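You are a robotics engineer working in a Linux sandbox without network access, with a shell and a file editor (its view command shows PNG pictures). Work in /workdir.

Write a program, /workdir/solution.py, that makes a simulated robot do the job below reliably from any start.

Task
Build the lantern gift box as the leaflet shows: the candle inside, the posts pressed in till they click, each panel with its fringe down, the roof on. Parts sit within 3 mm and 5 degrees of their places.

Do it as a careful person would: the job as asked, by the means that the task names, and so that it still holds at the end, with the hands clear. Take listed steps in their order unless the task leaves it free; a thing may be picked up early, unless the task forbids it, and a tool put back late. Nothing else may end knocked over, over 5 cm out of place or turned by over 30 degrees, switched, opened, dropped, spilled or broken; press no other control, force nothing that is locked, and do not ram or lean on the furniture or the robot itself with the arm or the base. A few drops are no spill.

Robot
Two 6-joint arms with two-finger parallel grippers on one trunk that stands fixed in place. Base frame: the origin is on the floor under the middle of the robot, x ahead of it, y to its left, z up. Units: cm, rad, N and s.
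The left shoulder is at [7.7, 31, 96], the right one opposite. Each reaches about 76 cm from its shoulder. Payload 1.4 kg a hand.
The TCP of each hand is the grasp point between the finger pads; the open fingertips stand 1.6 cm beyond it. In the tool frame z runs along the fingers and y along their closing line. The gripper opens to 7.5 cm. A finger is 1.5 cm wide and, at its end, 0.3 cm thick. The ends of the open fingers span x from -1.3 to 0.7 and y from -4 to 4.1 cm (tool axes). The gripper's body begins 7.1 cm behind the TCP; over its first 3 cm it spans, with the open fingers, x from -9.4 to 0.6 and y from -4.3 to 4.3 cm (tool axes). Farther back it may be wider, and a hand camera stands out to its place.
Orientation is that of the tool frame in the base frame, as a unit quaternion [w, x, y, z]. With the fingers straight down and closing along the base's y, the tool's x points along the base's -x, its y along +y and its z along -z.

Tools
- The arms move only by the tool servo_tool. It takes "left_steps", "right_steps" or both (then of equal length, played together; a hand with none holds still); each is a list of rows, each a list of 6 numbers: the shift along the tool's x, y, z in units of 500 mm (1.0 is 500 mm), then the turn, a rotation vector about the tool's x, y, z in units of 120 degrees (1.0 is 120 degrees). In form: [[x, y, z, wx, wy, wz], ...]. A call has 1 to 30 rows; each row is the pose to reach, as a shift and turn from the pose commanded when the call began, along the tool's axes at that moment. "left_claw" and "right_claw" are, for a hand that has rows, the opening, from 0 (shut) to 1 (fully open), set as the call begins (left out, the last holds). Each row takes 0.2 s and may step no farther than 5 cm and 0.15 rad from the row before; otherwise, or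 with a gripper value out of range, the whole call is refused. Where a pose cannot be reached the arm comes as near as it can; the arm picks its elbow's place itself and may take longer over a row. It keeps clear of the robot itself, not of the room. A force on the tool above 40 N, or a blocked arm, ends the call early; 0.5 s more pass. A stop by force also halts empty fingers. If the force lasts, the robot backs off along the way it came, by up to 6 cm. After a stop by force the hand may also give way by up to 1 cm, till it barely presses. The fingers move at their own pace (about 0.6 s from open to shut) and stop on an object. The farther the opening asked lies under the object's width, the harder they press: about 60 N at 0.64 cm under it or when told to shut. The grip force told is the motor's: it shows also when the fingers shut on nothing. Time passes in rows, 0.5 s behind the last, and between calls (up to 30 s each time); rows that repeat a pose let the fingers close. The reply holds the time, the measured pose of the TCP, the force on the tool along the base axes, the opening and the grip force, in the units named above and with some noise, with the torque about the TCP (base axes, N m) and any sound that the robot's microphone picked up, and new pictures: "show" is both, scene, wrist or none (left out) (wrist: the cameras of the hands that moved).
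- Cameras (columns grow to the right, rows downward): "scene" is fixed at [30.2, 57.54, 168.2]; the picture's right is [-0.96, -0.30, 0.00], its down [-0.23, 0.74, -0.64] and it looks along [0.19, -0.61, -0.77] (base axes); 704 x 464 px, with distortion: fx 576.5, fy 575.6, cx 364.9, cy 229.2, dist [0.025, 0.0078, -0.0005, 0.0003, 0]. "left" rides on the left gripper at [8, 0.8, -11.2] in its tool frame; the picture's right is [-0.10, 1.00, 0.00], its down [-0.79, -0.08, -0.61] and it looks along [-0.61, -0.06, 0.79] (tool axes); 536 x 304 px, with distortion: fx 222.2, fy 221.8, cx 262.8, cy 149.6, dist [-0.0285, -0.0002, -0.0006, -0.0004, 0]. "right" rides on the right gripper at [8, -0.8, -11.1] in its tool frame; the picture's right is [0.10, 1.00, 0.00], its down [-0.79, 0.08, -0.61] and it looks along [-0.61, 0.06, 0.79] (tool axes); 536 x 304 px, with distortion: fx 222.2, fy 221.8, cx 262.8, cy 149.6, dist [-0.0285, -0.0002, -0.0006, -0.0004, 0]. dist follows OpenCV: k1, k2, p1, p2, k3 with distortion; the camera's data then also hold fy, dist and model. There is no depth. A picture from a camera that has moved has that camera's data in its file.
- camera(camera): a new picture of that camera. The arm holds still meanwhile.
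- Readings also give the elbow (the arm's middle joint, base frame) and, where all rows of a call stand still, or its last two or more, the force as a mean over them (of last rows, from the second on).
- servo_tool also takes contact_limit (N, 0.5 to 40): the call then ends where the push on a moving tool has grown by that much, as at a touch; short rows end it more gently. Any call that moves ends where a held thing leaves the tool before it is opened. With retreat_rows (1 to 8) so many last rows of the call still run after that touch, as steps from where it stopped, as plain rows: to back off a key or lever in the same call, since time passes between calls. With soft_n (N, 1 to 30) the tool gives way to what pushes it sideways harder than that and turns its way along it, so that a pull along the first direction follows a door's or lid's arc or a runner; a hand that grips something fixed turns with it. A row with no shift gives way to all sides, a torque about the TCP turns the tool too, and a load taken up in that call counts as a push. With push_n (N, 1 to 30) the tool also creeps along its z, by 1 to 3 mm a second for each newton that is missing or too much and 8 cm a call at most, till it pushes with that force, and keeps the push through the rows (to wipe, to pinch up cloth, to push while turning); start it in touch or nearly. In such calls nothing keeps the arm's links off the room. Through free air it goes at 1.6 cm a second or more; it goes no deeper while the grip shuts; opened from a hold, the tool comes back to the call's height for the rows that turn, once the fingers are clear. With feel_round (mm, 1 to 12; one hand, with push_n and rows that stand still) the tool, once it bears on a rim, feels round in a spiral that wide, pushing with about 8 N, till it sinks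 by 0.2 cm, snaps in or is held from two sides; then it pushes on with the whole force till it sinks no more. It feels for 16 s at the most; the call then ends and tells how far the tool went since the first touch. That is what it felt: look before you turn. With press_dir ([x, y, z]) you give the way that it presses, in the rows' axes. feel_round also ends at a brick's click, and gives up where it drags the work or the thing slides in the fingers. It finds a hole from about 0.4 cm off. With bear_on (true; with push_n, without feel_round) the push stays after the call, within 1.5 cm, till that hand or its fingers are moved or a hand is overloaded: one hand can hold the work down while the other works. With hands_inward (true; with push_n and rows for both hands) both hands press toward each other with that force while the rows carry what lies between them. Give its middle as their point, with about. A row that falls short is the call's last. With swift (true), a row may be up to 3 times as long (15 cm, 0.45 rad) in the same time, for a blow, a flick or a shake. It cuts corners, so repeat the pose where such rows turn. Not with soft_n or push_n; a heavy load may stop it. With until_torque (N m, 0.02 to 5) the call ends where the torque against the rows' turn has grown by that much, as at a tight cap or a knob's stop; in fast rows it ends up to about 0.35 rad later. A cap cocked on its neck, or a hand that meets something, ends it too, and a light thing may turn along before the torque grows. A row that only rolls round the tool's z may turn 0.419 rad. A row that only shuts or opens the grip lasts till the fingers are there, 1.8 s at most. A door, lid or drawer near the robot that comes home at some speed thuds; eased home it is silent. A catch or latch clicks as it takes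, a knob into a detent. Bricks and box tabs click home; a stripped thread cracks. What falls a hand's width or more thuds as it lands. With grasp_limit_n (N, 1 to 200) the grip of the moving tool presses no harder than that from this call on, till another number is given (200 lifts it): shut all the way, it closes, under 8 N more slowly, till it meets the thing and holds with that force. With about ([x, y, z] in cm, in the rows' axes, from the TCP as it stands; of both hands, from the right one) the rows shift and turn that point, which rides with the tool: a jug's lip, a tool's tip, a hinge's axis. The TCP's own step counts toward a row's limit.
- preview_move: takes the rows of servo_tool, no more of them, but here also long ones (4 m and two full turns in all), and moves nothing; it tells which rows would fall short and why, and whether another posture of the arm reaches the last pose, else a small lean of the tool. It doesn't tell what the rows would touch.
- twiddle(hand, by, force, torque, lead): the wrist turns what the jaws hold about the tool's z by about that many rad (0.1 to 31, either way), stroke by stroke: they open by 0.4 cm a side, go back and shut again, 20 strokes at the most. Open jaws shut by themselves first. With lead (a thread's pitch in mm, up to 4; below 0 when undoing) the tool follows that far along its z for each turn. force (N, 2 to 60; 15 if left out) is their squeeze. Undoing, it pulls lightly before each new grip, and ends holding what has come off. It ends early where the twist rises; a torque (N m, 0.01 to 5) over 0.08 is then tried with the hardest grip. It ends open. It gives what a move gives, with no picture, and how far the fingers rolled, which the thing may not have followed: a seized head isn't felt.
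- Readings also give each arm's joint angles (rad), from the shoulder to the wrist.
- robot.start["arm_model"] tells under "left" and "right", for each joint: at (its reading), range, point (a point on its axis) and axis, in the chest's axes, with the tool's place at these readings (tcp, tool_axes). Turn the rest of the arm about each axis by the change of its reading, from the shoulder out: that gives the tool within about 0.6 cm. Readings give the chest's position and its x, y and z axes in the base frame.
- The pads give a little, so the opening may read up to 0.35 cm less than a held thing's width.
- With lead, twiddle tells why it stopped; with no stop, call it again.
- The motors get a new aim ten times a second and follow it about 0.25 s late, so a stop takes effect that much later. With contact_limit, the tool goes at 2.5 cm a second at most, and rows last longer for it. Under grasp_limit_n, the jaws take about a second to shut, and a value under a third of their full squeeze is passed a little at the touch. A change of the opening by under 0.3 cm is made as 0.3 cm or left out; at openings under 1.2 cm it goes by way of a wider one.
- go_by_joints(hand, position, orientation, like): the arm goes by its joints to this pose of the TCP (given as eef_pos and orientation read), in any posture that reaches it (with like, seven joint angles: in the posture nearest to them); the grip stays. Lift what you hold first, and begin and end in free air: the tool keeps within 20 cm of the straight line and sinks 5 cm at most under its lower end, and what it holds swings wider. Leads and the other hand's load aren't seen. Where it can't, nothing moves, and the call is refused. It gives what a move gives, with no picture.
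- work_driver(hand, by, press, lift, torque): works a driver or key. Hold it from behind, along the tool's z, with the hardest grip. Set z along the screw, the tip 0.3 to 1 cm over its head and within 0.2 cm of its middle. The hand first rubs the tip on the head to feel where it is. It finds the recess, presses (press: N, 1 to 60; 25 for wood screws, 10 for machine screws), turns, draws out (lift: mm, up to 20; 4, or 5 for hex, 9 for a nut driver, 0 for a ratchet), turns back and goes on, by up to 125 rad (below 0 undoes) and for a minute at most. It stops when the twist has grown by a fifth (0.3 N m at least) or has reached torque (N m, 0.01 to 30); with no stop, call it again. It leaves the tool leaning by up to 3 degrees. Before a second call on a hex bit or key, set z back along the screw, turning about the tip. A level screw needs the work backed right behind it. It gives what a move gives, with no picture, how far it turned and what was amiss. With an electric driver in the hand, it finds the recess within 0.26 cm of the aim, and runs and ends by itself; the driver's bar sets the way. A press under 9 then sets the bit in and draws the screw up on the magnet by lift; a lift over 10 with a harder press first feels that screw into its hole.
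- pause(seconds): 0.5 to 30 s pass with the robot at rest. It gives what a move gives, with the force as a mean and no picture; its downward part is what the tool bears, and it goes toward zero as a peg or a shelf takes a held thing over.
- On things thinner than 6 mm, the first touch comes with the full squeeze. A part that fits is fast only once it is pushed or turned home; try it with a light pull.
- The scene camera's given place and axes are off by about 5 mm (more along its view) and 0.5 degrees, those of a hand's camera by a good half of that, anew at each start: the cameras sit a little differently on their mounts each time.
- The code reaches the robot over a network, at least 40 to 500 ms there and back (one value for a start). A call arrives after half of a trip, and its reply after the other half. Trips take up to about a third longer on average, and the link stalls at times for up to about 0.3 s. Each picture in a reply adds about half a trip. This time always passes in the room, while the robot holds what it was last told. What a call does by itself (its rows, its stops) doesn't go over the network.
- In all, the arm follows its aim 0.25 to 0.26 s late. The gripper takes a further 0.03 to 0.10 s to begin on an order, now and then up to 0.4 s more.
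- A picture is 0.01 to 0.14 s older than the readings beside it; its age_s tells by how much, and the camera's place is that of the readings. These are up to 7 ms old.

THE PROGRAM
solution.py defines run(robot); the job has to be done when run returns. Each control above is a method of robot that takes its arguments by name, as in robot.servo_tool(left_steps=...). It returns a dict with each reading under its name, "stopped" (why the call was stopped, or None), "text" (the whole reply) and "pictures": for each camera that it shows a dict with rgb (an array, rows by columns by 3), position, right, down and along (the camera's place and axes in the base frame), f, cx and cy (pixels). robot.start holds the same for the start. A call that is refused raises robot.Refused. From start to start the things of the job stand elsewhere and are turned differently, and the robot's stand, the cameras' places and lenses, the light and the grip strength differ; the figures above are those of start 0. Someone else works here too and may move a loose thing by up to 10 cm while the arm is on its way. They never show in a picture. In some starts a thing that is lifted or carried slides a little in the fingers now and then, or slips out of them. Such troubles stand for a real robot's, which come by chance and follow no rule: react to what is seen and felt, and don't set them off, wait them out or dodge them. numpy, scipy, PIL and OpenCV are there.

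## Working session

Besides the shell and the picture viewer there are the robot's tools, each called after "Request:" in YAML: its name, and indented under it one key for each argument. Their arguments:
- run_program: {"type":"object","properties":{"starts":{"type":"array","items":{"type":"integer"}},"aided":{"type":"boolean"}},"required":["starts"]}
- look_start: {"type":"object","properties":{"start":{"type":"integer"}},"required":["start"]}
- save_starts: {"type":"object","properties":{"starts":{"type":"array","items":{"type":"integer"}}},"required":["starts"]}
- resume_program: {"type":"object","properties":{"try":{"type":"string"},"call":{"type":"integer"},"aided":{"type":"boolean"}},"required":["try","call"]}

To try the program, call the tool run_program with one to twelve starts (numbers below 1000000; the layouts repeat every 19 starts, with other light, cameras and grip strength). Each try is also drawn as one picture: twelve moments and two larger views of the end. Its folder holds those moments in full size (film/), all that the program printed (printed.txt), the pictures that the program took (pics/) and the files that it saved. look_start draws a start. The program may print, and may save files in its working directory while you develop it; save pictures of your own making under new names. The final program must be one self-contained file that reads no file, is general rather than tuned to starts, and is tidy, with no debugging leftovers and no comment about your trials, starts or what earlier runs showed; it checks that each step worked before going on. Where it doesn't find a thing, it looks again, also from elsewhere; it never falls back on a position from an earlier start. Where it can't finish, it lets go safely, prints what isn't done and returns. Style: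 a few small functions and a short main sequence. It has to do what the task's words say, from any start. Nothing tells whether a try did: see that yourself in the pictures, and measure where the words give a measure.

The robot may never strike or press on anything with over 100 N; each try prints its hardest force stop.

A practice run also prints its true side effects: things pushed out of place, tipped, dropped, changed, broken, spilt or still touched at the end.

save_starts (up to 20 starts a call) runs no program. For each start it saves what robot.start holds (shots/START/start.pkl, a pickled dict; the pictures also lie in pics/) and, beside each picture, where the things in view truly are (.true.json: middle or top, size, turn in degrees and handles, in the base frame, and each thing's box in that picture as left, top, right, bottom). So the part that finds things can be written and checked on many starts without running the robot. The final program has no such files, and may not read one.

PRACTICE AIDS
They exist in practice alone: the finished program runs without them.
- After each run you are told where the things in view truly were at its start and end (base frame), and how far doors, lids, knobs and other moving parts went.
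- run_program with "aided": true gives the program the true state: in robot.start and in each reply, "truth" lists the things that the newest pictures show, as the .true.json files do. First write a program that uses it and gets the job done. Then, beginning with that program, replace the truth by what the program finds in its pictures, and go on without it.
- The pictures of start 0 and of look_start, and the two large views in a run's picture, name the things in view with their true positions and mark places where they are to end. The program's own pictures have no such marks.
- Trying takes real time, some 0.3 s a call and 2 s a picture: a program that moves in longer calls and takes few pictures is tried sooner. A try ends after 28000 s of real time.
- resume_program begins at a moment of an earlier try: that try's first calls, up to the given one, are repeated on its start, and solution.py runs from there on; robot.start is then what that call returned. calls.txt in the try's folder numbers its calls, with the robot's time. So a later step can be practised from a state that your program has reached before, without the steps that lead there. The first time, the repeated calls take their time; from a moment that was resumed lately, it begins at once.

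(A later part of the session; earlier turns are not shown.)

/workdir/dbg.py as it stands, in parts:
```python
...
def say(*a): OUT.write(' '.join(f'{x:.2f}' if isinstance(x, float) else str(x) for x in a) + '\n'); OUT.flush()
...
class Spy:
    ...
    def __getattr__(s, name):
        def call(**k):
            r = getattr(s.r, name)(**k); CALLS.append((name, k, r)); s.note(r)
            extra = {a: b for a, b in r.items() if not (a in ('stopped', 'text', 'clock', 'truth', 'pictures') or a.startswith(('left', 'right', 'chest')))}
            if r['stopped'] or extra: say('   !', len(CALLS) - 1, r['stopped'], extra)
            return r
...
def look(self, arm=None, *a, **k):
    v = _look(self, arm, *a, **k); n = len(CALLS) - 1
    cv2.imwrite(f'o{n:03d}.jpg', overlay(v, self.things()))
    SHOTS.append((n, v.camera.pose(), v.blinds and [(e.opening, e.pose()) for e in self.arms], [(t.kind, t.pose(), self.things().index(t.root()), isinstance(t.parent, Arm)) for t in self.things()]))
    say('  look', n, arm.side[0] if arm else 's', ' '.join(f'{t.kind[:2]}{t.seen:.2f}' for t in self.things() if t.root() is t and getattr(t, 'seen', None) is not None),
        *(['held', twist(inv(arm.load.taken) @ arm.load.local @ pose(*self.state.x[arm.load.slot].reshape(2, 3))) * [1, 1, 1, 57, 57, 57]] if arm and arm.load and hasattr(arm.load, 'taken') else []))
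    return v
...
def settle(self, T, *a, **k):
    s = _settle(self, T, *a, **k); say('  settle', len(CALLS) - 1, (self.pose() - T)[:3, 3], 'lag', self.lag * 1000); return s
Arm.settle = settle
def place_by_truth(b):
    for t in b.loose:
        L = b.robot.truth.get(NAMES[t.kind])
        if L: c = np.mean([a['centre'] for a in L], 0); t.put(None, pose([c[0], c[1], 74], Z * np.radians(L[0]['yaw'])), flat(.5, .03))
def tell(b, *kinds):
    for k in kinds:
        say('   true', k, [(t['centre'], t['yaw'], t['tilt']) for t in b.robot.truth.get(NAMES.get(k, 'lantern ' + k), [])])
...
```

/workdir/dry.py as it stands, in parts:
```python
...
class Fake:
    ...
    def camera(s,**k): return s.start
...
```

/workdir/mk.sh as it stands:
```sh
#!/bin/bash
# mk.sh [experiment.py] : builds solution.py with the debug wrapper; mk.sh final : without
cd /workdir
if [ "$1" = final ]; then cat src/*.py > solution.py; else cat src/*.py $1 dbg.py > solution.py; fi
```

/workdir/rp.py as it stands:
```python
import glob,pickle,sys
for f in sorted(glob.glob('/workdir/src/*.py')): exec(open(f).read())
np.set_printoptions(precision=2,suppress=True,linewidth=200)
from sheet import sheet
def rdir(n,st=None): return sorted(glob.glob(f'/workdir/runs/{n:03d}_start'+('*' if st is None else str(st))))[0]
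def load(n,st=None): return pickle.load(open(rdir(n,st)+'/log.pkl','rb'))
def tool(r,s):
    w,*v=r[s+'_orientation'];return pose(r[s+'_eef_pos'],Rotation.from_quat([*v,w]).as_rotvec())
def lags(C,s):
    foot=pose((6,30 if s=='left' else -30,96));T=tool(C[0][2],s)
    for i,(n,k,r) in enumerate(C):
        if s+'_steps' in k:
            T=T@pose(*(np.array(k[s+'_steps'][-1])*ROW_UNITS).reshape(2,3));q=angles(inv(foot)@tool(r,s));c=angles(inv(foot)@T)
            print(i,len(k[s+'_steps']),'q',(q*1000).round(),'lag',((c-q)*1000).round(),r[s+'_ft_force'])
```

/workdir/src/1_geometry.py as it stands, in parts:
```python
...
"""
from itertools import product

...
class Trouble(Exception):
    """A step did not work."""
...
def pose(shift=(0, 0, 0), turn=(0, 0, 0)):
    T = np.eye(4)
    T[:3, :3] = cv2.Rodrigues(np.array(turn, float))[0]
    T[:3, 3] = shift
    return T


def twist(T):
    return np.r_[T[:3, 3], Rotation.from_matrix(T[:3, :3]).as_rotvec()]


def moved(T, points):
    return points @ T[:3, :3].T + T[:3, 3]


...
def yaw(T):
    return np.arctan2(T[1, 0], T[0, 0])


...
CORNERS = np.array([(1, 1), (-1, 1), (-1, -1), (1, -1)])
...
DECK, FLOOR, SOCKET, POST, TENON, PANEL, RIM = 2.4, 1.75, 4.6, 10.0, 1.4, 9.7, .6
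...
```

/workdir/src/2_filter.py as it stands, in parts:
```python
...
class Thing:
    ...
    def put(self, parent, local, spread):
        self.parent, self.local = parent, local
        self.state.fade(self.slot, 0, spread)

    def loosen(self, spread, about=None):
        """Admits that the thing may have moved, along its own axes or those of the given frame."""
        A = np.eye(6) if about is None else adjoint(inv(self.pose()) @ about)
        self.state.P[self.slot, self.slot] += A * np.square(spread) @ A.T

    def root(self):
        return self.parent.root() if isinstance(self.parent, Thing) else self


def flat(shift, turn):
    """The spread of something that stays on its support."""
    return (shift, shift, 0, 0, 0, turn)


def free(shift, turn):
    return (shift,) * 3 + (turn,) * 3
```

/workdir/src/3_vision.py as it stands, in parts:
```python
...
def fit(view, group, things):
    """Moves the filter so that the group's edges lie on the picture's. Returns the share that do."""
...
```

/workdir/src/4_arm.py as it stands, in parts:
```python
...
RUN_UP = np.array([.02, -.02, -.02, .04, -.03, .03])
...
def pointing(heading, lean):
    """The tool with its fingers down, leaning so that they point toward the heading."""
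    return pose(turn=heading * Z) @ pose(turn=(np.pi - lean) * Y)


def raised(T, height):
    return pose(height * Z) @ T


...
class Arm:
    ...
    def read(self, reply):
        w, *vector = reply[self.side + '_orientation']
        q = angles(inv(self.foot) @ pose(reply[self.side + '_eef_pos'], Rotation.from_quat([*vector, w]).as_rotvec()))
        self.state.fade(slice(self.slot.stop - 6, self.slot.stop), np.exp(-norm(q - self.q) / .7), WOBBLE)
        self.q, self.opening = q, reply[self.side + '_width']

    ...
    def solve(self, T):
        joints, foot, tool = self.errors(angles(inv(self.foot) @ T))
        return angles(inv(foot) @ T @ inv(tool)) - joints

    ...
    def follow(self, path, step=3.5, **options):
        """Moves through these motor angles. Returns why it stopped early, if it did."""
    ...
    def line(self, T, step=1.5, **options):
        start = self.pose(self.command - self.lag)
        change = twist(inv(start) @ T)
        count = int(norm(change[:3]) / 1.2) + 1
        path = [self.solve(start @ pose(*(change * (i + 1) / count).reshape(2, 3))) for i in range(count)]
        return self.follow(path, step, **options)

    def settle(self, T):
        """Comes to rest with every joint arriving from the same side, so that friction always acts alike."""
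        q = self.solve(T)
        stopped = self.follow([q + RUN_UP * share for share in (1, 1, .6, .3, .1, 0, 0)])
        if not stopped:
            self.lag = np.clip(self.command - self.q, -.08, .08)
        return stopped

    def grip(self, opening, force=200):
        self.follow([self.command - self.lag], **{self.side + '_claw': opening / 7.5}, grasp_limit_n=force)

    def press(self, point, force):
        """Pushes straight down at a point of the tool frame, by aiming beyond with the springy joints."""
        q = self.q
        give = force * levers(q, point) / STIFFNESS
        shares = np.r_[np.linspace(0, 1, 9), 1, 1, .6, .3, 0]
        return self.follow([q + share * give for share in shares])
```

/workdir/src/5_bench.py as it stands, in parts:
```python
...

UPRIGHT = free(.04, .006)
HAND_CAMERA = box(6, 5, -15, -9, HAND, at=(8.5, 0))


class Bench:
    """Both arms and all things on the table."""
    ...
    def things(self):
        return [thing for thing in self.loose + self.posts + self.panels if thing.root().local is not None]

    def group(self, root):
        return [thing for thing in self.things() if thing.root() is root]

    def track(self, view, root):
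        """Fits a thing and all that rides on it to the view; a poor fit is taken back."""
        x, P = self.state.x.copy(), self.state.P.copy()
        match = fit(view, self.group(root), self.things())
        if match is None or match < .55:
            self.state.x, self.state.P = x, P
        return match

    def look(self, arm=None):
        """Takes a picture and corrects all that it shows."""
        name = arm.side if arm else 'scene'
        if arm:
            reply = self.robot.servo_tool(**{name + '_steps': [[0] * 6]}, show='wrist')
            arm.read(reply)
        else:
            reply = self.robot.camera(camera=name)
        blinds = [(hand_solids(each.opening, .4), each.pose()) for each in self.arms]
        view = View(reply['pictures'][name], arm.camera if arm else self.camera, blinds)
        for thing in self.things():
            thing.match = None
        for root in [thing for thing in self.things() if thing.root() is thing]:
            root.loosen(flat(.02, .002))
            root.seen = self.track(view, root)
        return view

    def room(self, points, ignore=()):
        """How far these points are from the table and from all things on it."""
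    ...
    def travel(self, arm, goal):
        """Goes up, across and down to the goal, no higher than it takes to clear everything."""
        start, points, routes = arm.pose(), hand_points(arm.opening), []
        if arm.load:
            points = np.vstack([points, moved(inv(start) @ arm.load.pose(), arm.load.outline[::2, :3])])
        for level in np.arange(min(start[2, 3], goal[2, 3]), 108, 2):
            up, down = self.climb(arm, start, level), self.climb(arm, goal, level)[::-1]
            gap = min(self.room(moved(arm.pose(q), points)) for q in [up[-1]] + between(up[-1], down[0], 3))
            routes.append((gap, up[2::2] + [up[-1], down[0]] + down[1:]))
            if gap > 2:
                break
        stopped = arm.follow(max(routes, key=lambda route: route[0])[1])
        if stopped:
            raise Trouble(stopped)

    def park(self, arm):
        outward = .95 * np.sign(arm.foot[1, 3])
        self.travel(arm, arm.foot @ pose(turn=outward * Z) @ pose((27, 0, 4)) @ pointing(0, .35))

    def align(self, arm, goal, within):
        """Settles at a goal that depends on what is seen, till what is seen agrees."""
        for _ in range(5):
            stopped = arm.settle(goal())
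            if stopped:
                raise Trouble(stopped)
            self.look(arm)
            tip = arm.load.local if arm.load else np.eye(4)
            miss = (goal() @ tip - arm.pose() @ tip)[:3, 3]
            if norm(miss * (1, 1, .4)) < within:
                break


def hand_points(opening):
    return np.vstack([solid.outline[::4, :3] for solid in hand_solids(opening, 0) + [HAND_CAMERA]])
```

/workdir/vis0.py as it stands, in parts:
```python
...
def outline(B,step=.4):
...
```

Request:
run_program:
  starts: [10,4,0]
  aided: true

```text
start 10: the program ran to its end; ended at 365 s after 136 calls; force stops 0; side effects: none; picture: runs/010_start10/film.png
truly, at the start (base frame, cm): lantern base middle [52.0, 9.5, 75.2], turned 33.0 degrees; battery candle middle [51.0, 46.1, 76.8], turned -34.0 degrees; lantern panel middle [44.0, 29.2, 79.6], turned -105.0 degrees; lantern panel middle [47.6, 28.3, 79.6], turned -105.0 degrees; lantern panel middle [51.1, 27.3, 79.6], turned -105.0 degrees; lantern panel middle [54.7, 26.4, 79.6], turned -105.0 degrees; lantern roof middle [60.2, -33.5, 77.5], turned 65.0 degrees; lantern post middle [47.1, -6.9, 80.5], turned -76.0 degrees; lantern post middle [52.5, -5.6, 80.5], turned -76.0 degrees; lantern post middle [48.4, -12.3, 80.5], turned -76.0 degrees; lantern post middle [53.8, -11.0, 80.5], turned -76.0 degrees; panel rack middle [49.3, 27.8, 75.2], turned -105.0 degrees; yellow gift soap middle [44.0, 76.5, 75.6], turned 0.0 degrees
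truly, at the end (base frame, cm): lantern base middle [52.0, 9.5, 75.2], turned 33.0 degrees; battery candle middle [51.0, 46.1, 76.8], turned -34.0 degrees; lantern panel middle [44.0, 29.2, 79.6], turned -105.0 degrees; lantern panel middle [47.6, 28.3, 79.6], turned -105.0 degrees; lantern panel middle [51.1, 27.3, 79.6], turned -105.0 degrees; lantern panel middle [54.7, 26.4, 79.6], turned -105.0 degrees; lantern roof middle [60.2, -33.5, 77.5], turned 65.0 degrees; lantern post middle [47.1, -6.9, 80.5], turned -76.0 degrees; lantern post middle [52.5, -5.6, 80.5], turned -76.0 degrees; lantern post middle [48.4, -12.3, 80.5], turned -76.0 degrees; lantern post middle [53.8, -11.0, 80.5], turned -76.0 degrees; yellow gift soap middle [44.0, 76.5, 75.6], turned 0.0 degrees; panel rack middle [49.3, 27.8, 75.2], turned -105.0 degrees

start 4: the program ran to its end; ended at 385 s after 136 calls; force stops 0; side effects: none; picture: runs/010_start4/film.png
truly, at the start (base frame, cm): lantern base middle [53.3, 7.0, 75.2], turned -91.0 degrees; battery candle middle [45.0, 33.2, 76.8], turned -163.0 degrees; lantern panel middle [35.6, 21.9, 79.6], turned -80.0 degrees; lantern panel middle [39.2, 22.6, 79.6], turned -80.0 degrees; lantern panel middle [42.8, 23.2, 79.6], turned -80.0 degrees; lantern panel middle [46.5, 23.9, 79.6], turned -80.0 degrees; lantern roof middle [54.3, -31.2, 77.5], turned -178.0 degrees; lantern post middle [48.8, -5.8, 80.5], turned -115.0 degrees; lantern post middle [53.9, -8.2, 80.5], turned -115.0 degrees; lantern post middle [46.4, -10.9, 80.5], turned -115.0 degrees; lantern post middle [51.5, -13.2, 80.5], turned -115.0 degrees; panel rack middle [41.0, 22.9, 75.2], turned -80.0 degrees; yellow gift soap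 middle [39.0, 76.5, 75.6], turned 0.0 degrees
truly, at the end (base frame, cm): lantern base middle [53.3, 7.0, 75.2], turned -91.0 degrees; battery candle middle [45.0, 33.2, 76.8], turned -163.0 degrees; lantern panel middle [35.6, 21.9, 79.6], turned -80.0 degrees; lantern panel middle [39.2, 22.6, 79.6], turned -80.0 degrees; lantern panel middle [42.8, 23.2, 79.6], turned -80.0 degrees; lantern panel middle [46.5, 23.9, 79.6], turned -80.0 degrees; lantern roof middle [54.3, -31.2, 77.5], turned -178.0 degrees; lantern post middle [48.8, -5.8, 80.5], turned -115.0 degrees; lantern post middle [53.9, -8.2, 80.5], turned -115.0 degrees; lantern post middle [46.4, -10.9, 80.5], turned -115.0 degrees; lantern post middle [51.5, -13.2, 80.5], turned -115.0 degrees; yellow gift soap middle [39.0, 76.5, 75.6], turned 0.0 degrees; panel rack middle [41.0, 22.9, 75.2], turned -80.0 degrees

start 0: the program ran to its end; ended at 413 s after 136 calls; force stops 0; side effects: none; picture: runs/010_start0/film.png
truly, at the start (base frame, cm): lantern base middle [44.3, 1.0, 75.2], turned -176.0 degrees; battery candle middle [67.0, 26.8, 76.8], turned -160.0 degrees; lantern panel middle [46.0, 23.7, 79.6], turned -121.0 degrees; lantern panel middle [49.2, 21.8, 79.6], turned -121.0 degrees; lantern panel middle [52.3, 19.8, 79.6], turned -121.0 degrees; lantern panel middle [55.5, 17.9, 79.6], turned -121.0 degrees; lantern roof middle [55.3, -38.9, 77.5], turned 16.0 degrees; lantern post middle [48.0, -12.9, 80.5], turned -98.0 degrees; lantern post middle [53.5, -13.7, 80.5], turned -98.0 degrees; lantern post middle [47.2, -18.5, 80.5], turned -98.0 degrees; lantern post middle [52.7, -19.3, 80.5], turned -98.0 degrees; panel rack middle [50.8,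 20.8, 75.2], turned -121.0 degrees; yellow gift soap middle [49.0, 71.5, 75.6], turned 0.0 degrees
truly, at the end (base frame, cm): lantern base middle [44.3, 1.0, 75.2], turned -176.0 degrees; battery candle middle [67.0, 26.8, 76.8], turned -160.0 degrees; lantern panel middle [46.0, 23.7, 79.6], turned -121.0 degrees; lantern panel middle [49.2, 21.8, 79.6], turned -121.0 degrees; lantern panel middle [52.3, 19.8, 79.6], turned -121.0 degrees; lantern panel middle [55.5, 17.9, 79.6], turned -121.0 degrees; lantern roof middle [55.3, -38.9, 77.5], turned 16.0 degrees; lantern post middle [48.0, -12.9, 80.5], turned -98.0 degrees; lantern post middle [53.5, -13.7, 80.5], turned -98.0 degrees; lantern post middle [47.2, -18.5, 80.5], turned -98.0 degrees; lantern post middle [52.7, -19.3, 80.5], turned -98.0 degrees; yellow gift soap middle [49.0, 71.5, 75.6], turned 0.0 degrees
```

```bash
cd /workdir && cat runs/010*/out.txt
```

```text
right [ 0.78  0.54  1.33  1.02 -0.24  0.75]
A mean [-0.1   1.13  2.94] sd [0.5  0.36 0.61] first [-0.98 -0.42 -0.75] lag [-5.  5.  3. -3.  6. -4.] [1.3 2.7 4.9 3.6 1.6 2.7]
B mean [-0.73  0.77  2.26] sd [0.29 0.56 1.04] first [-0.09  0.2   0.1 ] lag [-4.  7. -4.  1.  4. -5.] [2.3 3.5 3.3 2.8 3.4 2.2]
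C mean [-1.27 -0.26  0.02] sd [0.87 0.73 0.44] first [-0.26 -0.91  0.26] lag [-1.  2. -2. -2. -1. -1.] [2.2 4.7 5.8 2.8 1.4 2.3]
D mean [0.01 0.4  2.47] sd [0.88 0.85 1.07] first [ 0.97 -0.52 -0.66] lag [-3.  6. -1. -0.  6. -6.] [1.9 4.4 6.8 5.2 2.5 1.9]
E mean [0.01 0.51 2.77] sd [0.47 0.54 0.93] first [ 0.23 -0.03  0.55] lag [-2.  7. -2. -0.  3. -4.] [1.3 2.8 7.  5.  2.4 1.8]
F mean [-0.37  0.19  1.39] sd [0.73 0.81 0.76] first [ 0.57 -0.8   1.62] lag [-1.  3. -0. -2.  1. -2.] [1.4 3.1 3.  2.2 2.3 1.8]
left [-0.68  0.38  1.39  1.16 -0.21  0.79]
A mean [0.33 0.18 2.2 ] sd [0.31 0.46 0.71] first [ 0.03  0.02 -0.49] lag [-3.  3.  4. -4.  4. -3.] [1.4 2.6 3.8 3.5 2.8 3.6]
B mean [0.09 0.33 1.78] sd [0.43 0.5  1.  ] first [ 0.04  0.54 -1.44] lag [-2.  3.  3. -4.  2. -3.] [1.9 2.2 3.2 2.3 3.  3.1]
C mean [-0.36  0.8  -0.4 ] sd [0.7  0.67 0.77] first [-1.02 -0.64  0.03] lag [-0. -2.  2. -4. -1. -1.] [1.9 2.1 3.7 3.  1.8 3.4]
D mean [1.24 1.08 2.01] sd [0.82 0.75 1.03] first [1.67 0.01 1.03] lag [-6.  2.  4. -5.  5. -7.] [2.8 3.6 5.2 4.  2.1 3.1]
E mean [0.12 0.07 1.88] sd [0.31 0.53 0.42] first [-0.14  0.06  0.57] lag [-2.  3.  3. -4.  4. -5.] [1.5 1.7 3.4 3.6 1.3 2.1]
F mean [-0.04  0.1   0.83] sd [0.73 0.33 1.19] first [-0.16 -0.37  0.28] lag [-2.  2.  1. -2.  3. -3.] [1.6 2.5 4.4 2.9 1.4 1.3]
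right [-0.    0.64  1.24  0.66  0.    0.  ]
A mean [-0.16  0.99  3.34] sd [0.52 0.57 1.27] first [-0.66  0.87 -1.05] lag [-2.  7. -1. -2.  2. -4.] [1.  2.5 5.8 4.8 3.3 3. ]
B mean [-0.45  1.03  3.02] sd [0.64 0.3  0.88] first [-0.16 -0.2  -0.64] lag [-4.  7. -1. -3.  5. -4.] [1.2 2.8 3.5 3.5 3.  3.4]
C mean [-1.05  0.09 -0.03] sd [0.87 0.49 0.65] first [ 0.08 -0.44 -0.8 ] lag [ 1.  2. -2. -2. -2.  0.] [1.5 3.6 7.  4.8 2.6 1.7]
D mean [-0.35  0.4   3.31] sd [0.85 0.86 0.55] first [ 0.25 -0.99  1.11] lag [-2. 10. -6.  2.  4. -3.] [1.2 2.5 3.6 3.4 1.9 1.5]
E mean [-0.19  0.75  2.92] sd [0.73 0.5  0.78] first [ 0.6  -0.74 -0.43] lag [-1.  6.  0. -3.  0. -4.] [0.6 3.4 6.8 4.4 2.1 1.5]
F mean [-0.51  1.06  1.95] sd [1.2  0.5  1.01] first [-0.86  1.03 -1.27] lag [-2.  5. -2. -1.  2. -4.] [1.2 4.  7.8 4.6 2.3 2.5]
calls 137 clock 412.40 cpu 1.69
right [ 0.78  0.54  1.31  1.04 -0.24  0.75]
A mean [-0.85  0.45  2.59] sd [0.5  0.63 0.71] first [-0.46 -0.61  1.65] lag [-3.  8. -4. -1.  3. -5.] [1.3 3.1 3.8 3.3 3.1 3.3]
B mean [-0.54  0.57  3.01] sd [0.31 0.55 0.75] first [-0.13  0.05  0.08] lag [-4.  8. -2. -1.  4. -3.] [2.  2.6 4.3 3.3 4.3 2.8]
C mean [-1.    0.22 -0.61] sd [0.41 0.78 1.44] first [-0.75 -1.48  2.11] lag [-1.  0. -3.  1. -1.  1.] [0.8 4.9 3.8 1.8 1.  1.9]
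D mean [-0.12  0.86  2.02] sd [1.14 0.57 1.55] first [ 2.33  0.09 -3.02] lag [-4.  4.  1. -2.  4. -4.] [2.6 4.6 4.4 3.2 2.2 3.5]
E mean [-0.4   0.81  2.33] sd [0.67 0.97 0.24] first [1.19 0.52 0.01] lag [-3.  7. -3.  1.  3. -5.] [1.5 3.1 4.9 3.2 1.8 0.9]
F mean [-1.73 -0.15  1.16] sd [0.85 0.87 1.34] first [-0.49  0.85 -1.45] lag [-4.  7. -7.  0.  3. -4.] [2.4 4.5 3.9 3.1 2.6 3.5]
left [-0.68  0.39  1.38  1.17 -0.22  0.8 ]
A mean [-0.7  -0.27  2.81] sd [0.52 0.44 0.52] first [ 0.33  0.67 -0.78] lag [-1.  6.  3. -5.  4. -4.] [3.1 1.9 2.7 2.2 4.3 4.8]
B mean [-0.45 -0.17  2.31] sd [0.52 0.75 0.5 ] first [-0.17  0.49  0.87] lag [-3.  6.  0. -3.  6. -4.] [1.  3.9 5.1 3.8 4.4 2.3]
C mean [-1.21  0.45  0.02] sd [0.56 0.54 0.77] first [ 0.51 -0.7  -0.89] lag [ 1.  3. -4. -0.  1.  0.] [2.4 2.9 4.2 3.7 1.9 2.8]
D mean [-0.18 -0.7   3.46] sd [1.38 1.49 1.  ] first [-2.22 -1.77 -1.68] lag [-1.  5.  5. -5.  4. -2.] [4.  6.8 7.5 3.3 2.2 3.9]
E mean [-0.6  -0.25  2.39] sd [0.33 0.57 0.51] first [-0.01 -0.28  0.61] lag [-1.  8. -3. -0.  4. -3.] [1.7 3.1 4.  2.6 2.6 2. ]
F mean [-0.95 -0.42  1.32] sd [0.31 1.   1.36] first [ 0.46 -0.64  1.11] lag [ 0.  3.  0. -3.  3. -2.] [2.  4.  6.6 5.6 3.1 3.8]
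right [0.   0.64 1.25 0.66 0.   0.  ]
A mean [-0.27  0.95  2.12] sd [0.86 0.61 1.78] first [-1.66  1.1  -0.92] lag [-2.  5. -1. -1.  3. -4.] [1.5 1.6 6.5 5.3 2.8 2.2]
B mean [-0.34  0.97  2.65] sd [1.19 0.55 1.54] first [ 2.14 -0.35  1.42] lag [-3.  6. -1. -2.  4. -5.] [1.9 2.5 6.2 5.3 3.2 2. ]
C mean [-1.13  0.26 -1.14] sd [0.73 1.18 1.28] first [ 1.14 -1.94  1.18] lag [ 0.  1. -4. -0. -1.  1.] [2.6 3.3 6.4 3.7 3.3 4.3]
D mean [-0.14  0.7   2.33] sd [0.35 0.98 1.32] first [0.2  0.7  0.98] lag [-2.  5. -1. -1.  2. -2.] [2.4 3.6 4.  4.1 3.8 2.3]
E mean [-1.18  0.49  2.49] sd [1.2  0.5  1.07] first [ 0.62 -0.03 -1.34] lag [-3.  9. -5. -1.  5. -5.] [1.6 3.4 6.8 6.9 3.6 2. ]
F mean [-0.06  0.6   0.01] sd [0.93 1.12 1.38] first [0.12 1.2  1.69] lag [-2. -0.  1. -1.  4. -4.] [2.2 3.3 7.1 6.4 1.7 1.3]
calls 137 clock 365.40 cpu 1.67
right [ 0.79  0.53  1.32  1.03 -0.24  0.75]
A mean [0.42 0.02 2.92] sd [0.37 0.36 0.69] first [-0.45  0.4  -1.56] lag [-2.  4.  5. -6.  5. -3.] [0.9 4.2 6.  5.3 1.8 3.7]
B mean [0.11 0.27 2.64] sd [0.53 0.71 1.  ] first [-0.19  0.57  1.35] lag [-3.  5.  2. -3.  5. -4.] [1.5 2.4 4.7 3.3 2.  3.5]
C mean [-0.61 -0.38 -0.47] sd [0.95 0.56 1.09] first [ 1.18 -0.81  2.  ] lag [-1.  1. -3.  0.  0.  0.] [1.5 3.3 4.8 2.8 2.1 1.8]
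D mean [-0.73  0.35  3.21] sd [0.27 0.82 0.81] first [ 0.72 -0.6   0.63] lag [-3.  7.  2. -5.  3. -5.] [1.7 4.8 6.5 4.3 1.8 2.7]
E mean [-0.19  0.14  2.54] sd [0.36 0.78 0.52] first [ 0.29 -1.72 -0.76] lag [-2.  7. -1. -1.  3. -3.] [1.4 2.4 4.4 3.  1.7 2.2]
F mean [-0.31 -0.12  0.41] sd [1.15 0.49 1.54] first [0.09 0.47 3.4 ] lag [-1.  4. -4.  2.  2. -3.] [1.2 5.8 9.8 5.9 2.4 2.3]
left [-0.68  0.38  1.39  1.17 -0.21  0.79]
A mean [ 0.22 -0.38  2.39] sd [0.59 0.66 0.37] first [-0.05 -0.26  0.34] lag [-2.  6. -0. -0.  5. -5.] [1.6 3.3 4.6 2.1 2.2 1.9]
B mean [0.16 0.5  2.25] sd [0.69 0.6  1.42] first [ 0.89 -0.95  3.08] lag [-4.  6. -0. -2.  4. -3.] [1.4 3.7 5.8 3.  1.9 2.7]
C mean [-0.78  0.84  0.5 ] sd [0.92 0.72 1.16] first [-0.79 -0.58  0.95] lag [-2.  2. -0. -4.  3. -3.] [1.6 3.8 4.5 3.6 1.5 2.9]
D mean [-0.55 -0.16  2.29] sd [1.13 0.88 2.06] first [0.44 0.8  1.52] lag [ 0.  8. -3.  0.  2. -0.] [ 2.9  4.8 10.9  8.8  1.5  2.8]
E mean [ 0.34 -0.01  2.51] sd [0.16 0.76 0.76] first [-0.09 -0.77 -0.23] lag [-2.  7. -1.  0.  3. -4.] [1.4 3.2 4.9 3.4 1.9 2.1]
F mean [-0.06  0.33  0.78] sd [0.69 1.05 0.94] first [-1.36  1.5  -1.25] lag [-1.  3. -1. -1.  2. -2.] [1.8 3.  5.  2.9 2.8 3.4]
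right [-0.01  0.64  1.23  0.67  0.01 -0.  ]
A mean [-0.25  0.5   2.75] sd [0.66 0.48 0.87] first [1.23 0.74 0.44] lag [-3.  3.  5. -7.  5. -4.] [1.8 2.1 4.9 4.9 4.4 1.9]
B mean [-0.13  0.53  2.33] sd [0.75 0.56 0.92] first [0.73 0.2  2.5 ] lag [-2.  5. -0. -2.  4. -4.] [2.2 2.  1.8 1.9 4.6 2.3]
C mean [-0.39 -0.57 -0.07] sd [0.42 0.59 1.49] first [-0.34  0.08  1.  ] lag [ 1.  0. -0. -1. -0. -1.] [1.4 3.8 7.5 6.7 3.  2.1]
D mean [-0.11 -0.29  4.06] sd [1.09 0.68 1.15] first [-1.23  1.81  1.77] lag [-2.  6.  4. -6.  6. -4.] [1.6 4.6 6.4 4.4 2.8 2.4]
E mean [0.02 0.27 2.42] sd [0.46 0.57 1.23] first [ 0.08 -1.23 -1.81] lag [-2.  4.  2. -3.  4. -4.] [2.  4.5 7.6 7.  3.  1.5]
F mean [-0.35 -0.19  0.96] sd [1.15 1.26 1.29] first [2.47 2.31 2.79] lag [-1.  0.  5. -6.  3. -4.] [ 2.3  4.9 11.6  8.7  1.4  2.4]
calls 137 clock 385.20 cpu 1.71
```

```bash
cd /workdir
python3 - <<'E'
s=open('src/4_arm.py').read()
a=s.index("    def settle(self, T):");b=s.index("    def grip(")
s=s[:a]+'''    def held(self):
        return inv(self.pose()) @ self.load.pose() if self.load else np.eye(4)

    def miss(self, T):
        """How far the foot of the load, or the empty grip, is from where it would be with the tool at T."""
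        points = self.load.solids[0].corners if self.load else np.array([4 * Y, -4 * Y])
        points = moved(self.held(), points[points[:, 2] == 0])
        return norm((moved(T, points) - moved(self.pose(), points)) * (1, 1, .4), axis=1).max()

    def settle(self, T, within):
        """Comes to rest with every joint arriving from the same side, so that friction always acts alike."""
        q = self.solve(T)
        for gain in (1, .7, .5, .5):
            stopped = self.follow([q + RUN_UP * share for share in (1, 1, .6, .3, .1, 0, 0)])
            if stopped:
                raise Trouble(stopped)
            self.lag = np.clip(self.lag + gain * (q - self.q), -.08, .08)
            if self.miss(T) < within:
                break

'''+s[b:]
open('src/4_arm.py','w').write(s)
s=open('src/5_bench.py').read()
a=s.index("    def align(");b=s.index("def hand_points")
s=s[:a]+'''    def align(self, arm, goal, within):
        """Settles at a goal that depends on what is seen, till what is seen agrees."""
        for _ in range(4):
            arm.settle(goal(), .8 * within)
            self.look(arm)
            if arm.miss(goal()) < within:
                break


'''+s[b:]
s=s.replace('''            root.loosen(flat(.02, .002))
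            root.seen = self.track(view, root)
''','''            self.follow(view, root)
''')
s=s.replace('''    def track(self, view, root):
        """Fits a thing and all that rides on it to the view; a poor fit is taken back."""
        x, P = self.state.x.copy(), self.state.P.copy()
        match = fit(view, self.group(root), self.things())
        if match is None or match < .55:
            self.state.x, self.state.P = x, P
        return match
''','''    def follow(self, view, root):
        """Fits a thing and all that rides on it to the view, first as if it had kept still."""
        x, P = self.state.x.copy(), self.state.P.copy()
        for stir, good in ((.04, .65), (1, .6)):
            if root.parent:
                root.loosen(stir * np.array(SLIDE), root.parent.pose())
            else:
                root.loosen(flat(stir * .6, stir * .06))
            root.seen = fit(view, self.group(root), self.things())
            if root.seen is not None and root.seen > good:
                return
            self.state.x, self.state.P = x.copy(), P.copy()
            if root.seen is None:
                return
''')
s=s.replace("UPRIGHT = free(.04, .006)\n","UPRIGHT = free(.04, .006)\nSLIDE = (.6, .1, .6, .03, .15, .04)\n")
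s=s.replace("moved(inv(start) @ arm.load.pose(), arm.load.outline[::2, :3])","moved(arm.held(), arm.load.outline[::2, :3])")
open('src/5_bench.py','w').write(s)
s=open('dbg.py').read()
s=s.replace("say('  settle', len(CALLS) - 1, (self.pose() - T)[:3, 3], 'lag', self.lag * 1000)","say('  settle', len(CALLS) - 1, self.miss(T))")
s=s.replace("            if r['stopped'] or extra:","            extra.pop('taken', 0)\n            if r['stopped'] or extra:")
s=s.replace("twist(inv(arm.load.taken) @ arm.load.local @ pose(*self.state.x[arm.load.slot].reshape(2, 3))) * [1, 1, 1, 57, 57, 57]] if arm and arm.load and hasattr(arm.load, 'taken')","twist(arm.held() @ inv(arm.load.local)) * [1, 1, 1, 57, 57, 57]] if arm and arm.load")
open('dbg.py','w').write(s)
E
cat > src/6_job.py <<'E'


# ---------------------------------------------------------------- taking and putting

Way = namedtuple('Way', 'grip headings symmetry opening width squeeze approach sinks')
WAYS = {
    'base': Way(FLOOR, 4, 4, 6, 4.1, 200, 2.2, 0),
    'candle': Way(3.2, 12, 12, 6.5, 4.1, 25, 5, DECK - FLOOR),
    'post': Way(POST - 3.5, 4, 4, 3.8, 1.8, 200, 6.3, TENON),
    'panel': Way(PANEL - 1.5, 2, 2, 2, .3, 200, 4.3, POST),
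    'roof': Way(6, 12, 4, 4.5, 2, 200, 4, RIM),
}
Plan = namedtuple('Plan', 'cost arm part grasp seat')


def turns(count):
    return [pose(turn=2 * np.pi * k / count * Z) for k in range(count)]


def grasps(kind):
    """Tool poses in the part's frame, with their lean."""
    way = WAYS[kind]
    for turn, lean in product(turns(way.headings), np.radians(range(5, 62, 5))):
        if kind == 'base':
            for side in (4.25, -4.25):
                yield lean, turn @ pose((0, side, way.grip)) @ pointing(0, lean) @ pose((-.5 * np.sin(lean), 0, -1.6))
        else:
            yield lean, turn @ pose(way.grip * Z) @ pointing(0, lean)


def strain(arm, T, rise):
    """How awkward it is to work between this pose and so much above it."""
    postures = [arm.solve(T), arm.solve(raised(T, rise))]
    spare = min(map(leeway, postures))
    if spare < .03:
        return np.inf
    return 2 * max(0, .15 - spare) + max(0, .95 - min(q[2] for q in postures)) + .05 * abs(postures[0][5])


def plan(bench, parts, seats):
    """The easiest way to take one of the parts to one of the seats, which are poses in the room."""
    way, options = WAYS[parts[0].kind], []
    for arm, part, (lean, grasp) in product(bench.arms, parts, grasps(parts[0].kind)):
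        cost = abs(lean - .17) + strain(arm, part.pose() @ grasp, min(way.approach, 4))
        for seat, turn in product(seats, turns(way.symmetry)) if cost < np.inf else ():
            options.append(Plan(cost + strain(arm, seat @ turn @ grasp, way.sinks + 1.5), arm, part, grasp, seat @ turn))
    best, points = Plan(np.inf, *[None] * 4), hand_points(way.opening)
    for option in sorted(options, key=lambda option: option.cost):
        if option.cost >= best.cost:
            break
        gap = min(bench.room(moved(T @ option.grasp, points), [option.part]) for T in (option.part.pose(), option.seat))
        cost = option.cost + .3 * max(0, 1.2 - gap)
        if gap > .1 and cost < best.cost:
            best = option._replace(cost=cost)
    return best if best.arm else None


def take(bench, arm, part, grasp):
    way = WAYS[part.kind]

    def above():
        return raised(part.pose() @ grasp, way.approach)

    arm.grip(way.opening)
    bench.travel(arm, raised(above(), 1.5))
    bench.look(arm)
    bench.align(arm, above, .2)
    arm.line(raised(part.pose() @ grasp, -1 if part.kind == 'base' else 0))
    bench.look(arm)
    if part.kind == 'base':
        arm.line(arm.pose())
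    off = twist(inv(arm.pose()) @ part.pose() @ grasp)
    arm.grip(0, way.squeeze)
    say('  took', part.kind, arm.opening, off * [1, 1, 1, 57, 57, 57])
    if abs(arm.opening - way.width + .1) > .3 or arm.opening < .1:
        raise Trouble('missed the ' + part.kind)
    part.put(arm, pose(off[:3] * (1, 0, 1), off[3:] * Y) @ inv(grasp), free(0, 0))
    part.loosen(.2 * np.array(SLIDE), arm.pose())
    arm.load = part
    arm.line(raised(part.pose() @ grasp, 2.5), step=1)


def let_go(bench, arm, parent, place, spread):
    part, way = arm.load, WAYS[arm.load.kind]
    arm.grip(way.opening)
    part.put(parent, place, spread)
    arm.load = None
    arm.line(raised(arm.pose(), way.approach + 1.5))


def set_in(bench, arm, seat):
    """Sets the load into a seat that is given in the base's frame."""
    part, way = arm.load, WAYS[arm.load.kind]

    def tool(height):
        return raised(bench.base.pose() @ seat @ inv(arm.held()), height)

    def height():
        return (part.pose() - bench.base.pose() @ seat)[2, 3]

    bench.travel(arm, tool(way.sinks + 2))
    bench.look(arm)
    for _ in range(5):
        bench.align(arm, lambda: tool(way.sinks + .4), .08)
        say('  hover', twist(inv(bench.base.pose() @ seat) @ part.pose()) * [1, 1, 1, 57, 57, 57])
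        arm.line(tool(max(way.sinks - 1.5, -.6)), step=.4)
        say('  down', twist(inv(bench.base.pose() @ seat) @ part.pose()) * [1, 1, 1, 57, 57, 57], arm.heard.count('click'))
        bench.look(arm)
        say('  down', twist(inv(bench.base.pose() @ seat) @ part.pose()) * [1, 1, 1, 57, 57, 57])
        if height() < way.sinks - .35:
            break
        arm.line(tool(way.sinks + 1))
    if part.kind == 'panel':
        arm.line(tool(-.4))
        say('  bottom', twist(inv(bench.base.pose() @ seat) @ part.pose()) * [1, 1, 1, 57, 57, 57])
    if part.kind == 'post':
        for force in (10, 17, 25, 33):
            arm.press(arm.held()[:3, 3], force)
            say('  press', force, twist(inv(bench.base.pose() @ seat) @ part.pose()) * [1, 1, 1, 57, 57, 57], 'click' in arm.heard)
            if 'click' in arm.heard:
                break
    bench.look(arm)
    let_go(bench, arm, bench.base, seat, free(.1, .015))
    bench.look(arm)
    say('  left at', bench.state.x[part.slot] * [1, 1, 1, 57, 57, 57], part.match)
    tell(bench, 'base', part.kind)
E
sed -i 's/^from itertools import product/from collections import namedtuple\nfrom itertools import product/' src/1_geometry.py
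cat > e.py <<'E'

def run(robot):
    b=Bench(robot);place_by_truth(b);L,R=b.arms
    for a in b.arms: b.park(a)
    b.look()
    for a in b.arms:
        s=np.sign(a.foot[1,3])
        for x,y,h,th in((30,30,-.3,.35),(32,16,-.9,.3),(36,12,.1,.4)):
            b.travel(a,pose((x,y*s,98))@pointing(h*s,th));b.look(a)
        b.park(a)
    last=None
    def go(parts,seats):
        nonlocal last
        p=plan(b,parts,seats);say('PLAN',p.part.kind,p.arm.side,p.cost,np.degrees(np.arccos(-p.grasp[2,2])),p.part.pose()[:2,3],p.seat[:2,3])
        if last and last is not p.arm:b.park(last)
        last=p.arm;return p
    p=go([b.base],[pose((35,0,74))]);a=p.arm;take(b,a,p.part,p.grasp);b.look(a)
    b.travel(a,raised(p.seat@inv(a.held()),2.5));a.settle(raised(p.seat@inv(a.held()),1),.3);a.line(raised(p.seat@inv(a.held()),-1));T=b.base.pose()
    let_go(b,a,None,pose((*T[:2,3],74),Z*yaw(T)),flat(.4,.04));b.look(a)
    def fill(parts,seats):
        parts=list(parts)
        for s in seats:
            p=go(parts,[b.base.pose()@s]);seat=inv(b.base.pose())@p.seat;parts.remove(p.part)
            take(b,p.arm,p.part,p.grasp);set_in(b,p.arm,seat)
    fill([b.candle],[pose(FLOOR*Z)])
    fill(b.posts,sorted([pose((*c*SOCKET,DECK)) for c in CORNERS],key=lambda s:-norm((b.base.pose()@s-R.foot)[:2,3])))
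    fill(b.panels,[t@pose((0,SOCKET,DECK)) for t in turns(4)])
    fill([b.roof],[pose((DECK+POST-RIM)*Z)])
    b.park(last);b.look()
    for a in b.arms:
        s=np.sign(a.foot[1,3]);b.travel(a,pose((30,15*s,95))@pointing(-1.2*s,.35));b.look(a);b.park(a)
E
./mk.sh e.py; cat > show.sh <<'E'
#!/bin/bash
# last run's out.txt
cat $(ls -d /workdir/runs/*start${1:-*} | tail -1)/out.txt
E
chmod +x show.sh
```

```text
(no output)
```

Request:
run_program:
  starts: [10]
  aided: true

```text
start 10: the program ran to its end; ended at 854 s after 431 calls; force stops 0; side effects: none; picture: runs/011_start10/film.png
truly, at the start (base frame, cm): lantern base middle [52.0, 9.5, 75.2], turned 33.0 degrees; battery candle middle [51.0, 46.1, 76.8], turned -34.0 degrees; lantern panel middle [44.0, 29.2, 79.6], turned -105.0 degrees; lantern panel middle [47.6, 28.3, 79.6], turned -105.0 degrees; lantern panel middle [51.1, 27.3, 79.6], turned -105.0 degrees; lantern panel middle [54.7, 26.4, 79.6], turned -105.0 degrees; lantern roof middle [60.2, -33.5, 77.5], turned 65.0 degrees; lantern post middle [47.1, -6.9, 80.5], turned -76.0 degrees; lantern post middle [52.5, -5.6, 80.5], turned -76.0 degrees; lantern post middle [48.4, -12.3, 80.5], turned -76.0 degrees; lantern post middle [53.8, -11.0, 80.5], turned -76.0 degrees; panel rack middle [49.3, 27.8, 75.2], turned -105.0 degrees; yellow gift soap middle [44.0, 76.5, 75.6], turned 0.0 degrees
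truly, at the end (base frame, cm): lantern base middle [35.1, 0.2, 75.2], turned 0.0 degrees; lantern panel middle [35.1, 4.8, 81.2], turned -180.0 degrees; lantern panel middle [24.5, -0.2, 75.4], turned 90.0 degrees; lantern roof middle [35.0, 0.2, 89.1], turned 90.0 degrees; lantern post middle [30.4, 4.8, 80.7], turned -89.0 degrees; lantern post middle [30.4, -14.6, 74.9], turned 4.0 degrees; lantern post middle [39.6, 4.8, 80.7], turned 1.0 degrees; panel rack middle [49.3, 27.8, 75.2], turned -105.0 degrees
truly, parts that move: red gift tray right inner wall turns from 90 (shut) to 0 (open) degrees: 0 at the start, 0 to 0 on the way, 0 at the end
```

```bash
cd /workdir; ./show.sh | cut -c1-230 | head -150
```

```text
  look 3 s ba0.91 st0.95 ra0.95 ro0.72 ca0.70
  look 5 l ba0.85 st1.00 ra0.98 ro0.90 ca0.77
  look 7 l ba0.87 st0.98 ra0.98 ro0.89
  look 9 l ba0.92 st1.00 ra0.97 ro0.87 ca0.72
  look 12 r ba0.88 st0.98 ra0.84 ro0.87 ca0.73
  look 14 r ba0.90 st0.96 ra0.90 ro0.71
  look 16 r ba0.86 st0.97 ra0.95 ro0.70
PLAN base left 0.07 10.00 [52.    9.53] [35.  0.]
  look 20 l ba0.92 st0.98
  settle 22 0.16
  look 23 l ba0.89 st0.94
  look 25 l ba0.87 st0.95
  took base 4.11 [ 0.03  0.06 -0.31  0.73 -0.16  0.19]
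  look 29 l ba0.88 st0.97 held [ 0.06 -0.    0.01  0.37 -0.43  0.07]
  settle 33 0.12
  look 37 l ba0.86 st0.98 ro0.53
PLAN candle left 0.09 10.00 [50.85 46.15] [35.05  0.12]
  look 40 l ra0.86 ca0.47
  settle 42 0.15
  look 43 l ra0.84 ca0.52
  look 45 l ra1.00 ca0.54
  took candle 3.98 [-0.13 -0.1  -0.06  0.05  0.03  0.08]
  look 49 l ba0.84 st1.00 ca0.35 held [ 0.  0. -0.  0. -0.  0.]
  settle 53 0.10
  look 54 l ba0.84 st1.00 ca0.41 held [-0.  0. -0.  0. -0. -0.]
  settle 56 0.05
  look 57 l ba0.85 st0.96 ca0.45 held [ 0.  0. -0.  0. -0.  0.]
  hover [-0.    0.01  1.02 -0.03  0.05 -0.04]
  down [ 0.01 -0.01 -0.24 -0.04  0.05  0.07] 0
  look 59 l ba0.84 st0.98 ca0.28 held [-0. -0. -0.  0. -0.  0.]
  down [ 0.   -0.04 -0.2  -0.01  0.03 -0.01]
  look 60 l ba0.84 st0.98 ca0.39 held [-0. -0.  0. -0. -0.  0.]
  look 63 l ba0.87 st0.98 ra1.00
  left at [-0.02 -0.05 -0.15  0.11 -0.22  0.13] 0.83
   true base [([35.0, 0.2, 75.2], 0.0, 0)]
   true candle [([35.1, 0.2, 78.5], -90.0, 0)]
PLAN post right 0.12 10.00 [ 48.39 -12.38] [39.67  4.74]
  look 67 r ba0.98 st0.93 ra0.96 ro0.59
  settle 70 0.04
  look 71 r ba0.99 st0.92 ra0.96 ro0.45
  look 73 r ba0.89 st0.92 ra0.97 ro0.52
  took post 1.72 [ 0.16 -0.03  0.13  0.2   0.26  0.09]
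  look 77 r ba0.90 ra0.95 po0.95 held [-0.03 -0.    0.01  0.07 -0.57 -0.03]
  settle 81 0.10
  look 82 r ba0.92 ra0.96 po0.95 held [-0.03 -0.    0.01  0.06 -0.65 -0.02]
  settle 83 0.06
  look 84 r ba0.93 ra0.94 po0.95 held [-0.03 -0.    0.01  0.06 -0.63 -0.02]
  hover [ 0.02 -0.03  1.9   0.13  0.06  0.12]
  down [ 0.09  0.03  1.3   0.38 -0.18  0.09] 0
  look 86 r ba0.92 ra0.97 po0.95 held [-0.03 -0.    0.01  0.05 -0.75 -0.02]
  down [ 0.08  0.03  1.38  0.48 -0.15  0.16]
  settle 88 0.05
  look 89 r ba0.93 ra0.94 po0.95 held [-0.04 -0.    0.01  0.05 -0.69 -0.02]
  hover [ 0.03  0.01  1.82 -0.12  0.1  -0.3 ]
  down [ 0.02 -0.01  0.25 -0.02 -0.17  0.06] 0
  look 91 r ba0.91 ra0.95 po0.94 held [-0.03 -0.    0.01  0.06 -0.67 -0.04]
  down [ 0.04 -0.04  0.25 -0.06 -0.19  0.04]
  press 10 [ 0.08 -0.05  0.29  0.09 -0.2   0.28] False
  press 17 [-0.11  0.06  0.28  0.25 -0.23  0.6 ] False
   ! 94 None {'heard': 'snap'}
  press 25 [-0.09  0.01  0.12  0.1  -0.57  0.73] False
  press 33 [-0.09 -0.02  0.11  0.01 -0.5   0.9 ] False
  look 96 r ba0.91 ra0.95 po0.94 held [-0.02  0.    0.   -0.02 -0.73 -0.  ]
  look 99 r ba0.92 ra0.94
  left at [ 0.01 -0.01  0.    0.06 -0.03  0.12] 0.97
   true base [([35.0, 0.2, 75.2], 0.0, 0)]
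   true post [([47.0, -6.9, 80.5], -77.0, 0), ([52.5, -5.6, 80.5], -77.0, 0), ([39.7, 4.8, 80.7], 1.0, 0), ([53.7, -11.0, 80.5], -77.0, 0)]
PLAN post right 0.10 10.00 [47.09 -6.95] [30.44  4.74]
  look 102 r ba0.86 st0.91 ra1.00
  settle 103 0.09
  look 104 r ba0.88 st0.92 ra1.00
  look 106 r ba0.74 st0.92
  took post 1.72 [ 0.08  0.04  0.07 -0.22  0.    0.03]
  look 110 r ba0.93 ra0.94 po0.95 held [ 0.03 -0.   -0.03  0.18 -0.21 -0.11]
  settle 114 0.26
  look 115 r ba0.95 ra0.94 po0.94 held [ 0.02 -0.   -0.09  0.26  0.33 -0.14]
  settle 119 0.17
  look 120 r ba0.90 ra0.92 po0.93 held [ 0.03 -0.   -0.11  0.25  0.22 -0.13]
  settle 124 0.02
  look 125 r ba0.92 ra0.97 po0.90 held [ 0.04 -0.   -0.11  0.24  0.21 -0.12]
  hover [-0.02 -0.01  1.8   0.02 -0.05 -0.18]
  down [-0.07 -0.05  1.31  0.12  0.19 -0.03] 0
  look 127 r ba0.87 ra0.93 po0.96 held [ 0.05  0.   -0.12  0.23  0.26 -0.12]
  down [ 0.04  0.01  0.76  0.22  0.26 -0.15]
  press 10 [ 0.19  0.06  0.3  -0.02  0.18 -0.05] False
  press 17 [ 0.15  0.01  0.26 -0.    0.17  0.19] False
   ! 130 None {'heard': 'snap'}
  press 25 [ 0.12  0.05  0.14 -0.    0.17  0.19] False
  press 33 [-0.03 -0.05  0.15  0.51  0.66  0.46] False
  look 132 r ba0.86 ra0.94 po0.93 held [ 0.06  0.   -0.12  0.18  0.34 -0.08]
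  look 135 r ba0.95 ra0.95
  left at [ 0.03 -0.    0.04 -0.01  0.02  0.21] 0.97
   true base [([35.0, 0.2, 75.2], 0.0, 0)]
   true post [([30.5, 4.8, 80.7], -90.0, 0), ([52.4, -5.6, 80.5], -76.0, 0), ([39.7, 4.8, 80.7], 1.0, 0), ([53.7, -11.0, 80.5], -76.0, 0)]
PLAN post right 0.22 20.00 [ 53.85 -11.08] [39.68 -4.45]
  look 138 r st0.92 ra0.99 ro0.49
  settle 139 0.10
  look 140 r st0.93 ra1.00 ro0.48
  look 142 r st0.86 ra1.00 ro0.54
  took post 1.72 [ 0.09 -0.01  0.    0.07  0.11  0.03]
  look 146 r ba0.78 st0.91 ra0.90 ro0.79 po0.76 held [ 0.02 -0.    0.01  0.12  1.44 -0.1 ]
  settle 150 0.09
  look 151 r ba0.76 st0.93 ra0.93 ro0.85 po0.68 held [ 0.01 -0.    0.02  0.14  1.54 -0.09]
  settle 155 0.15
  look 156 r ba0.77 st0.92 ra0.95 ro0.87 po0.74 held [-0.   -0.    0.02  0.13  1.59 -0.06]
  settle 160 0.04
  look 161 r ba0.75 st0.92 ra0.92 ro0.88 po0.73 held [-0.01 -0.    0.02  0.12  1.48 -0.04]
  hover [-0.01  0.07  1.87  0.14  0.14 -0.09]
  down [0.08 0.02 1.24 0.13 0.05 0.34] 0
  look 163 r ba0.75 st0.86 ra0.94 ro0.89 po0.75 held [-0.02  0.    0.02  0.1   1.31 -0.02]
  down [0.07 0.03 1.3  0.32 0.11 0.3 ]
  settle 166 0.06
  look 167 r ba0.76 st0.87 ra0.90 ro0.87 po0.71 held [-0.03  0.    0.    0.07  0.58  0.01]
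  settle 169 0.06
  look 170 r ba0.76 st0.85 ra0.97 ro0.90 po0.92 held [-0.04  0.   -0.02  0.04  0.02  0.03]
  hover [-0.03  0.02  1.71  0.69 -0.19 -0.12]
  down [ 0.04 -0.02  0.1  -0.13 -0.17  0.35] 0
  look 172 r ba0.79 st0.90 ra0.88 ro0.91 po0.94 held [-0.04  0.   -0.04  0.03 -0.06  0.03]
  down [-0.01 -0.01  0.13 -0.05 -0.1   0.33]
  press 10 [ 0.02 -0.01  0.12 -0.31  0.08  0.59] False
   ! 174 None {'heard': 'snap'}
  press 17 [ 0.02 -0.01  0.06 -0.54  0.01  0.93] False
  press 25 [ 0.01 -0.03  0.06 -0.65  0.12  0.95] False
  press 33 [-0.   -0.04  0.01 -0.31  0.1   1.05] False
  look 177 r ba0.79 st0.89 ra0.99 ro0.91 po0.97 held [-0.05  0.01 -0.05  0.01 -0.17  0.05]
  look 180 r ba0.88 st0.86 ra0.94 ro0.82
  left at [ 0.01 -0.    0.   -0.12  0.03  0.2 ] 0.98
   true base [([35.1, 0.2, 75.2], 0.0, 0)]
   true post [([30.5, 4.8, 80.7], -90.0, 0), ([52.3, -5.7, 80.5], -77.0, 0), ([39.7, 4.8, 80.7], 1.0, 0), ([39.7, -4.4, 80.7], -89.0, 0)]
PLAN post right 0.26 20.00 [52.42 -5.7 ] [30.58 -4.5 ]
  look 183 r st0.92 ra0.98 ro0.95
  settle 184 0.12
  look 185 r st0.92 ra0.99 ro0.93
  look 187 r st0.79 ra0.99 ro0.80
  took post 1.72 [ 0.33  0.08  0.09 -0.02  0.18  0.07]
  look 191 r ba0.90 st0.72 ra0.83 po0.90 held [-0.03  0.01 -0.05 -0.25 -0.22  0.25]
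  settle 194 0.06
  look 195 r ba0.85 st0.74 ra0.95 po0.91 held [-0.04  0.01 -0.04 -0.29 -0.17  0.26]
  hover [-0.05  0.04  1.82 -0.1  -0.2   0.38]
  down [ 0.07  0.06  1.32  0.16 -0.04  0.  ] 0
  look 197 r ba0.82 st0.78 ra0.88 po0.91 held [-0.03  0.01 -0.05 -0.28 -0.3   0.25]
  down [ 0.11  0.05  1.39  0.32 -0.07 -0.02]
  settle 202 0.10
  look 203 r ba0.85 st0.94 ra0.94 po0.92 held [-0.03  0.   -0.05 -0.29 -0.12  0.22]
  hover [-0.01  0.05  1.78 -0.17 -0.31  0.18]
  down [ 0.15  0.03  1.35  0.31 -0.07 -0.19] 0
  look 205 r ba0.82 st0.66 ra0.90 po0.97 held [-0.03  0.   -0.05 -0.29 -0.13  0.21]
  down [ 0.1   0.05  1.4   0.34 -0.05 -0.06]
  settle 207 0.05
  look 208 r ba0.84 st0.76 ra0.89 po0.97 held [-0.03  0.   -0.06 -0.29 -0.03  0.18]
```

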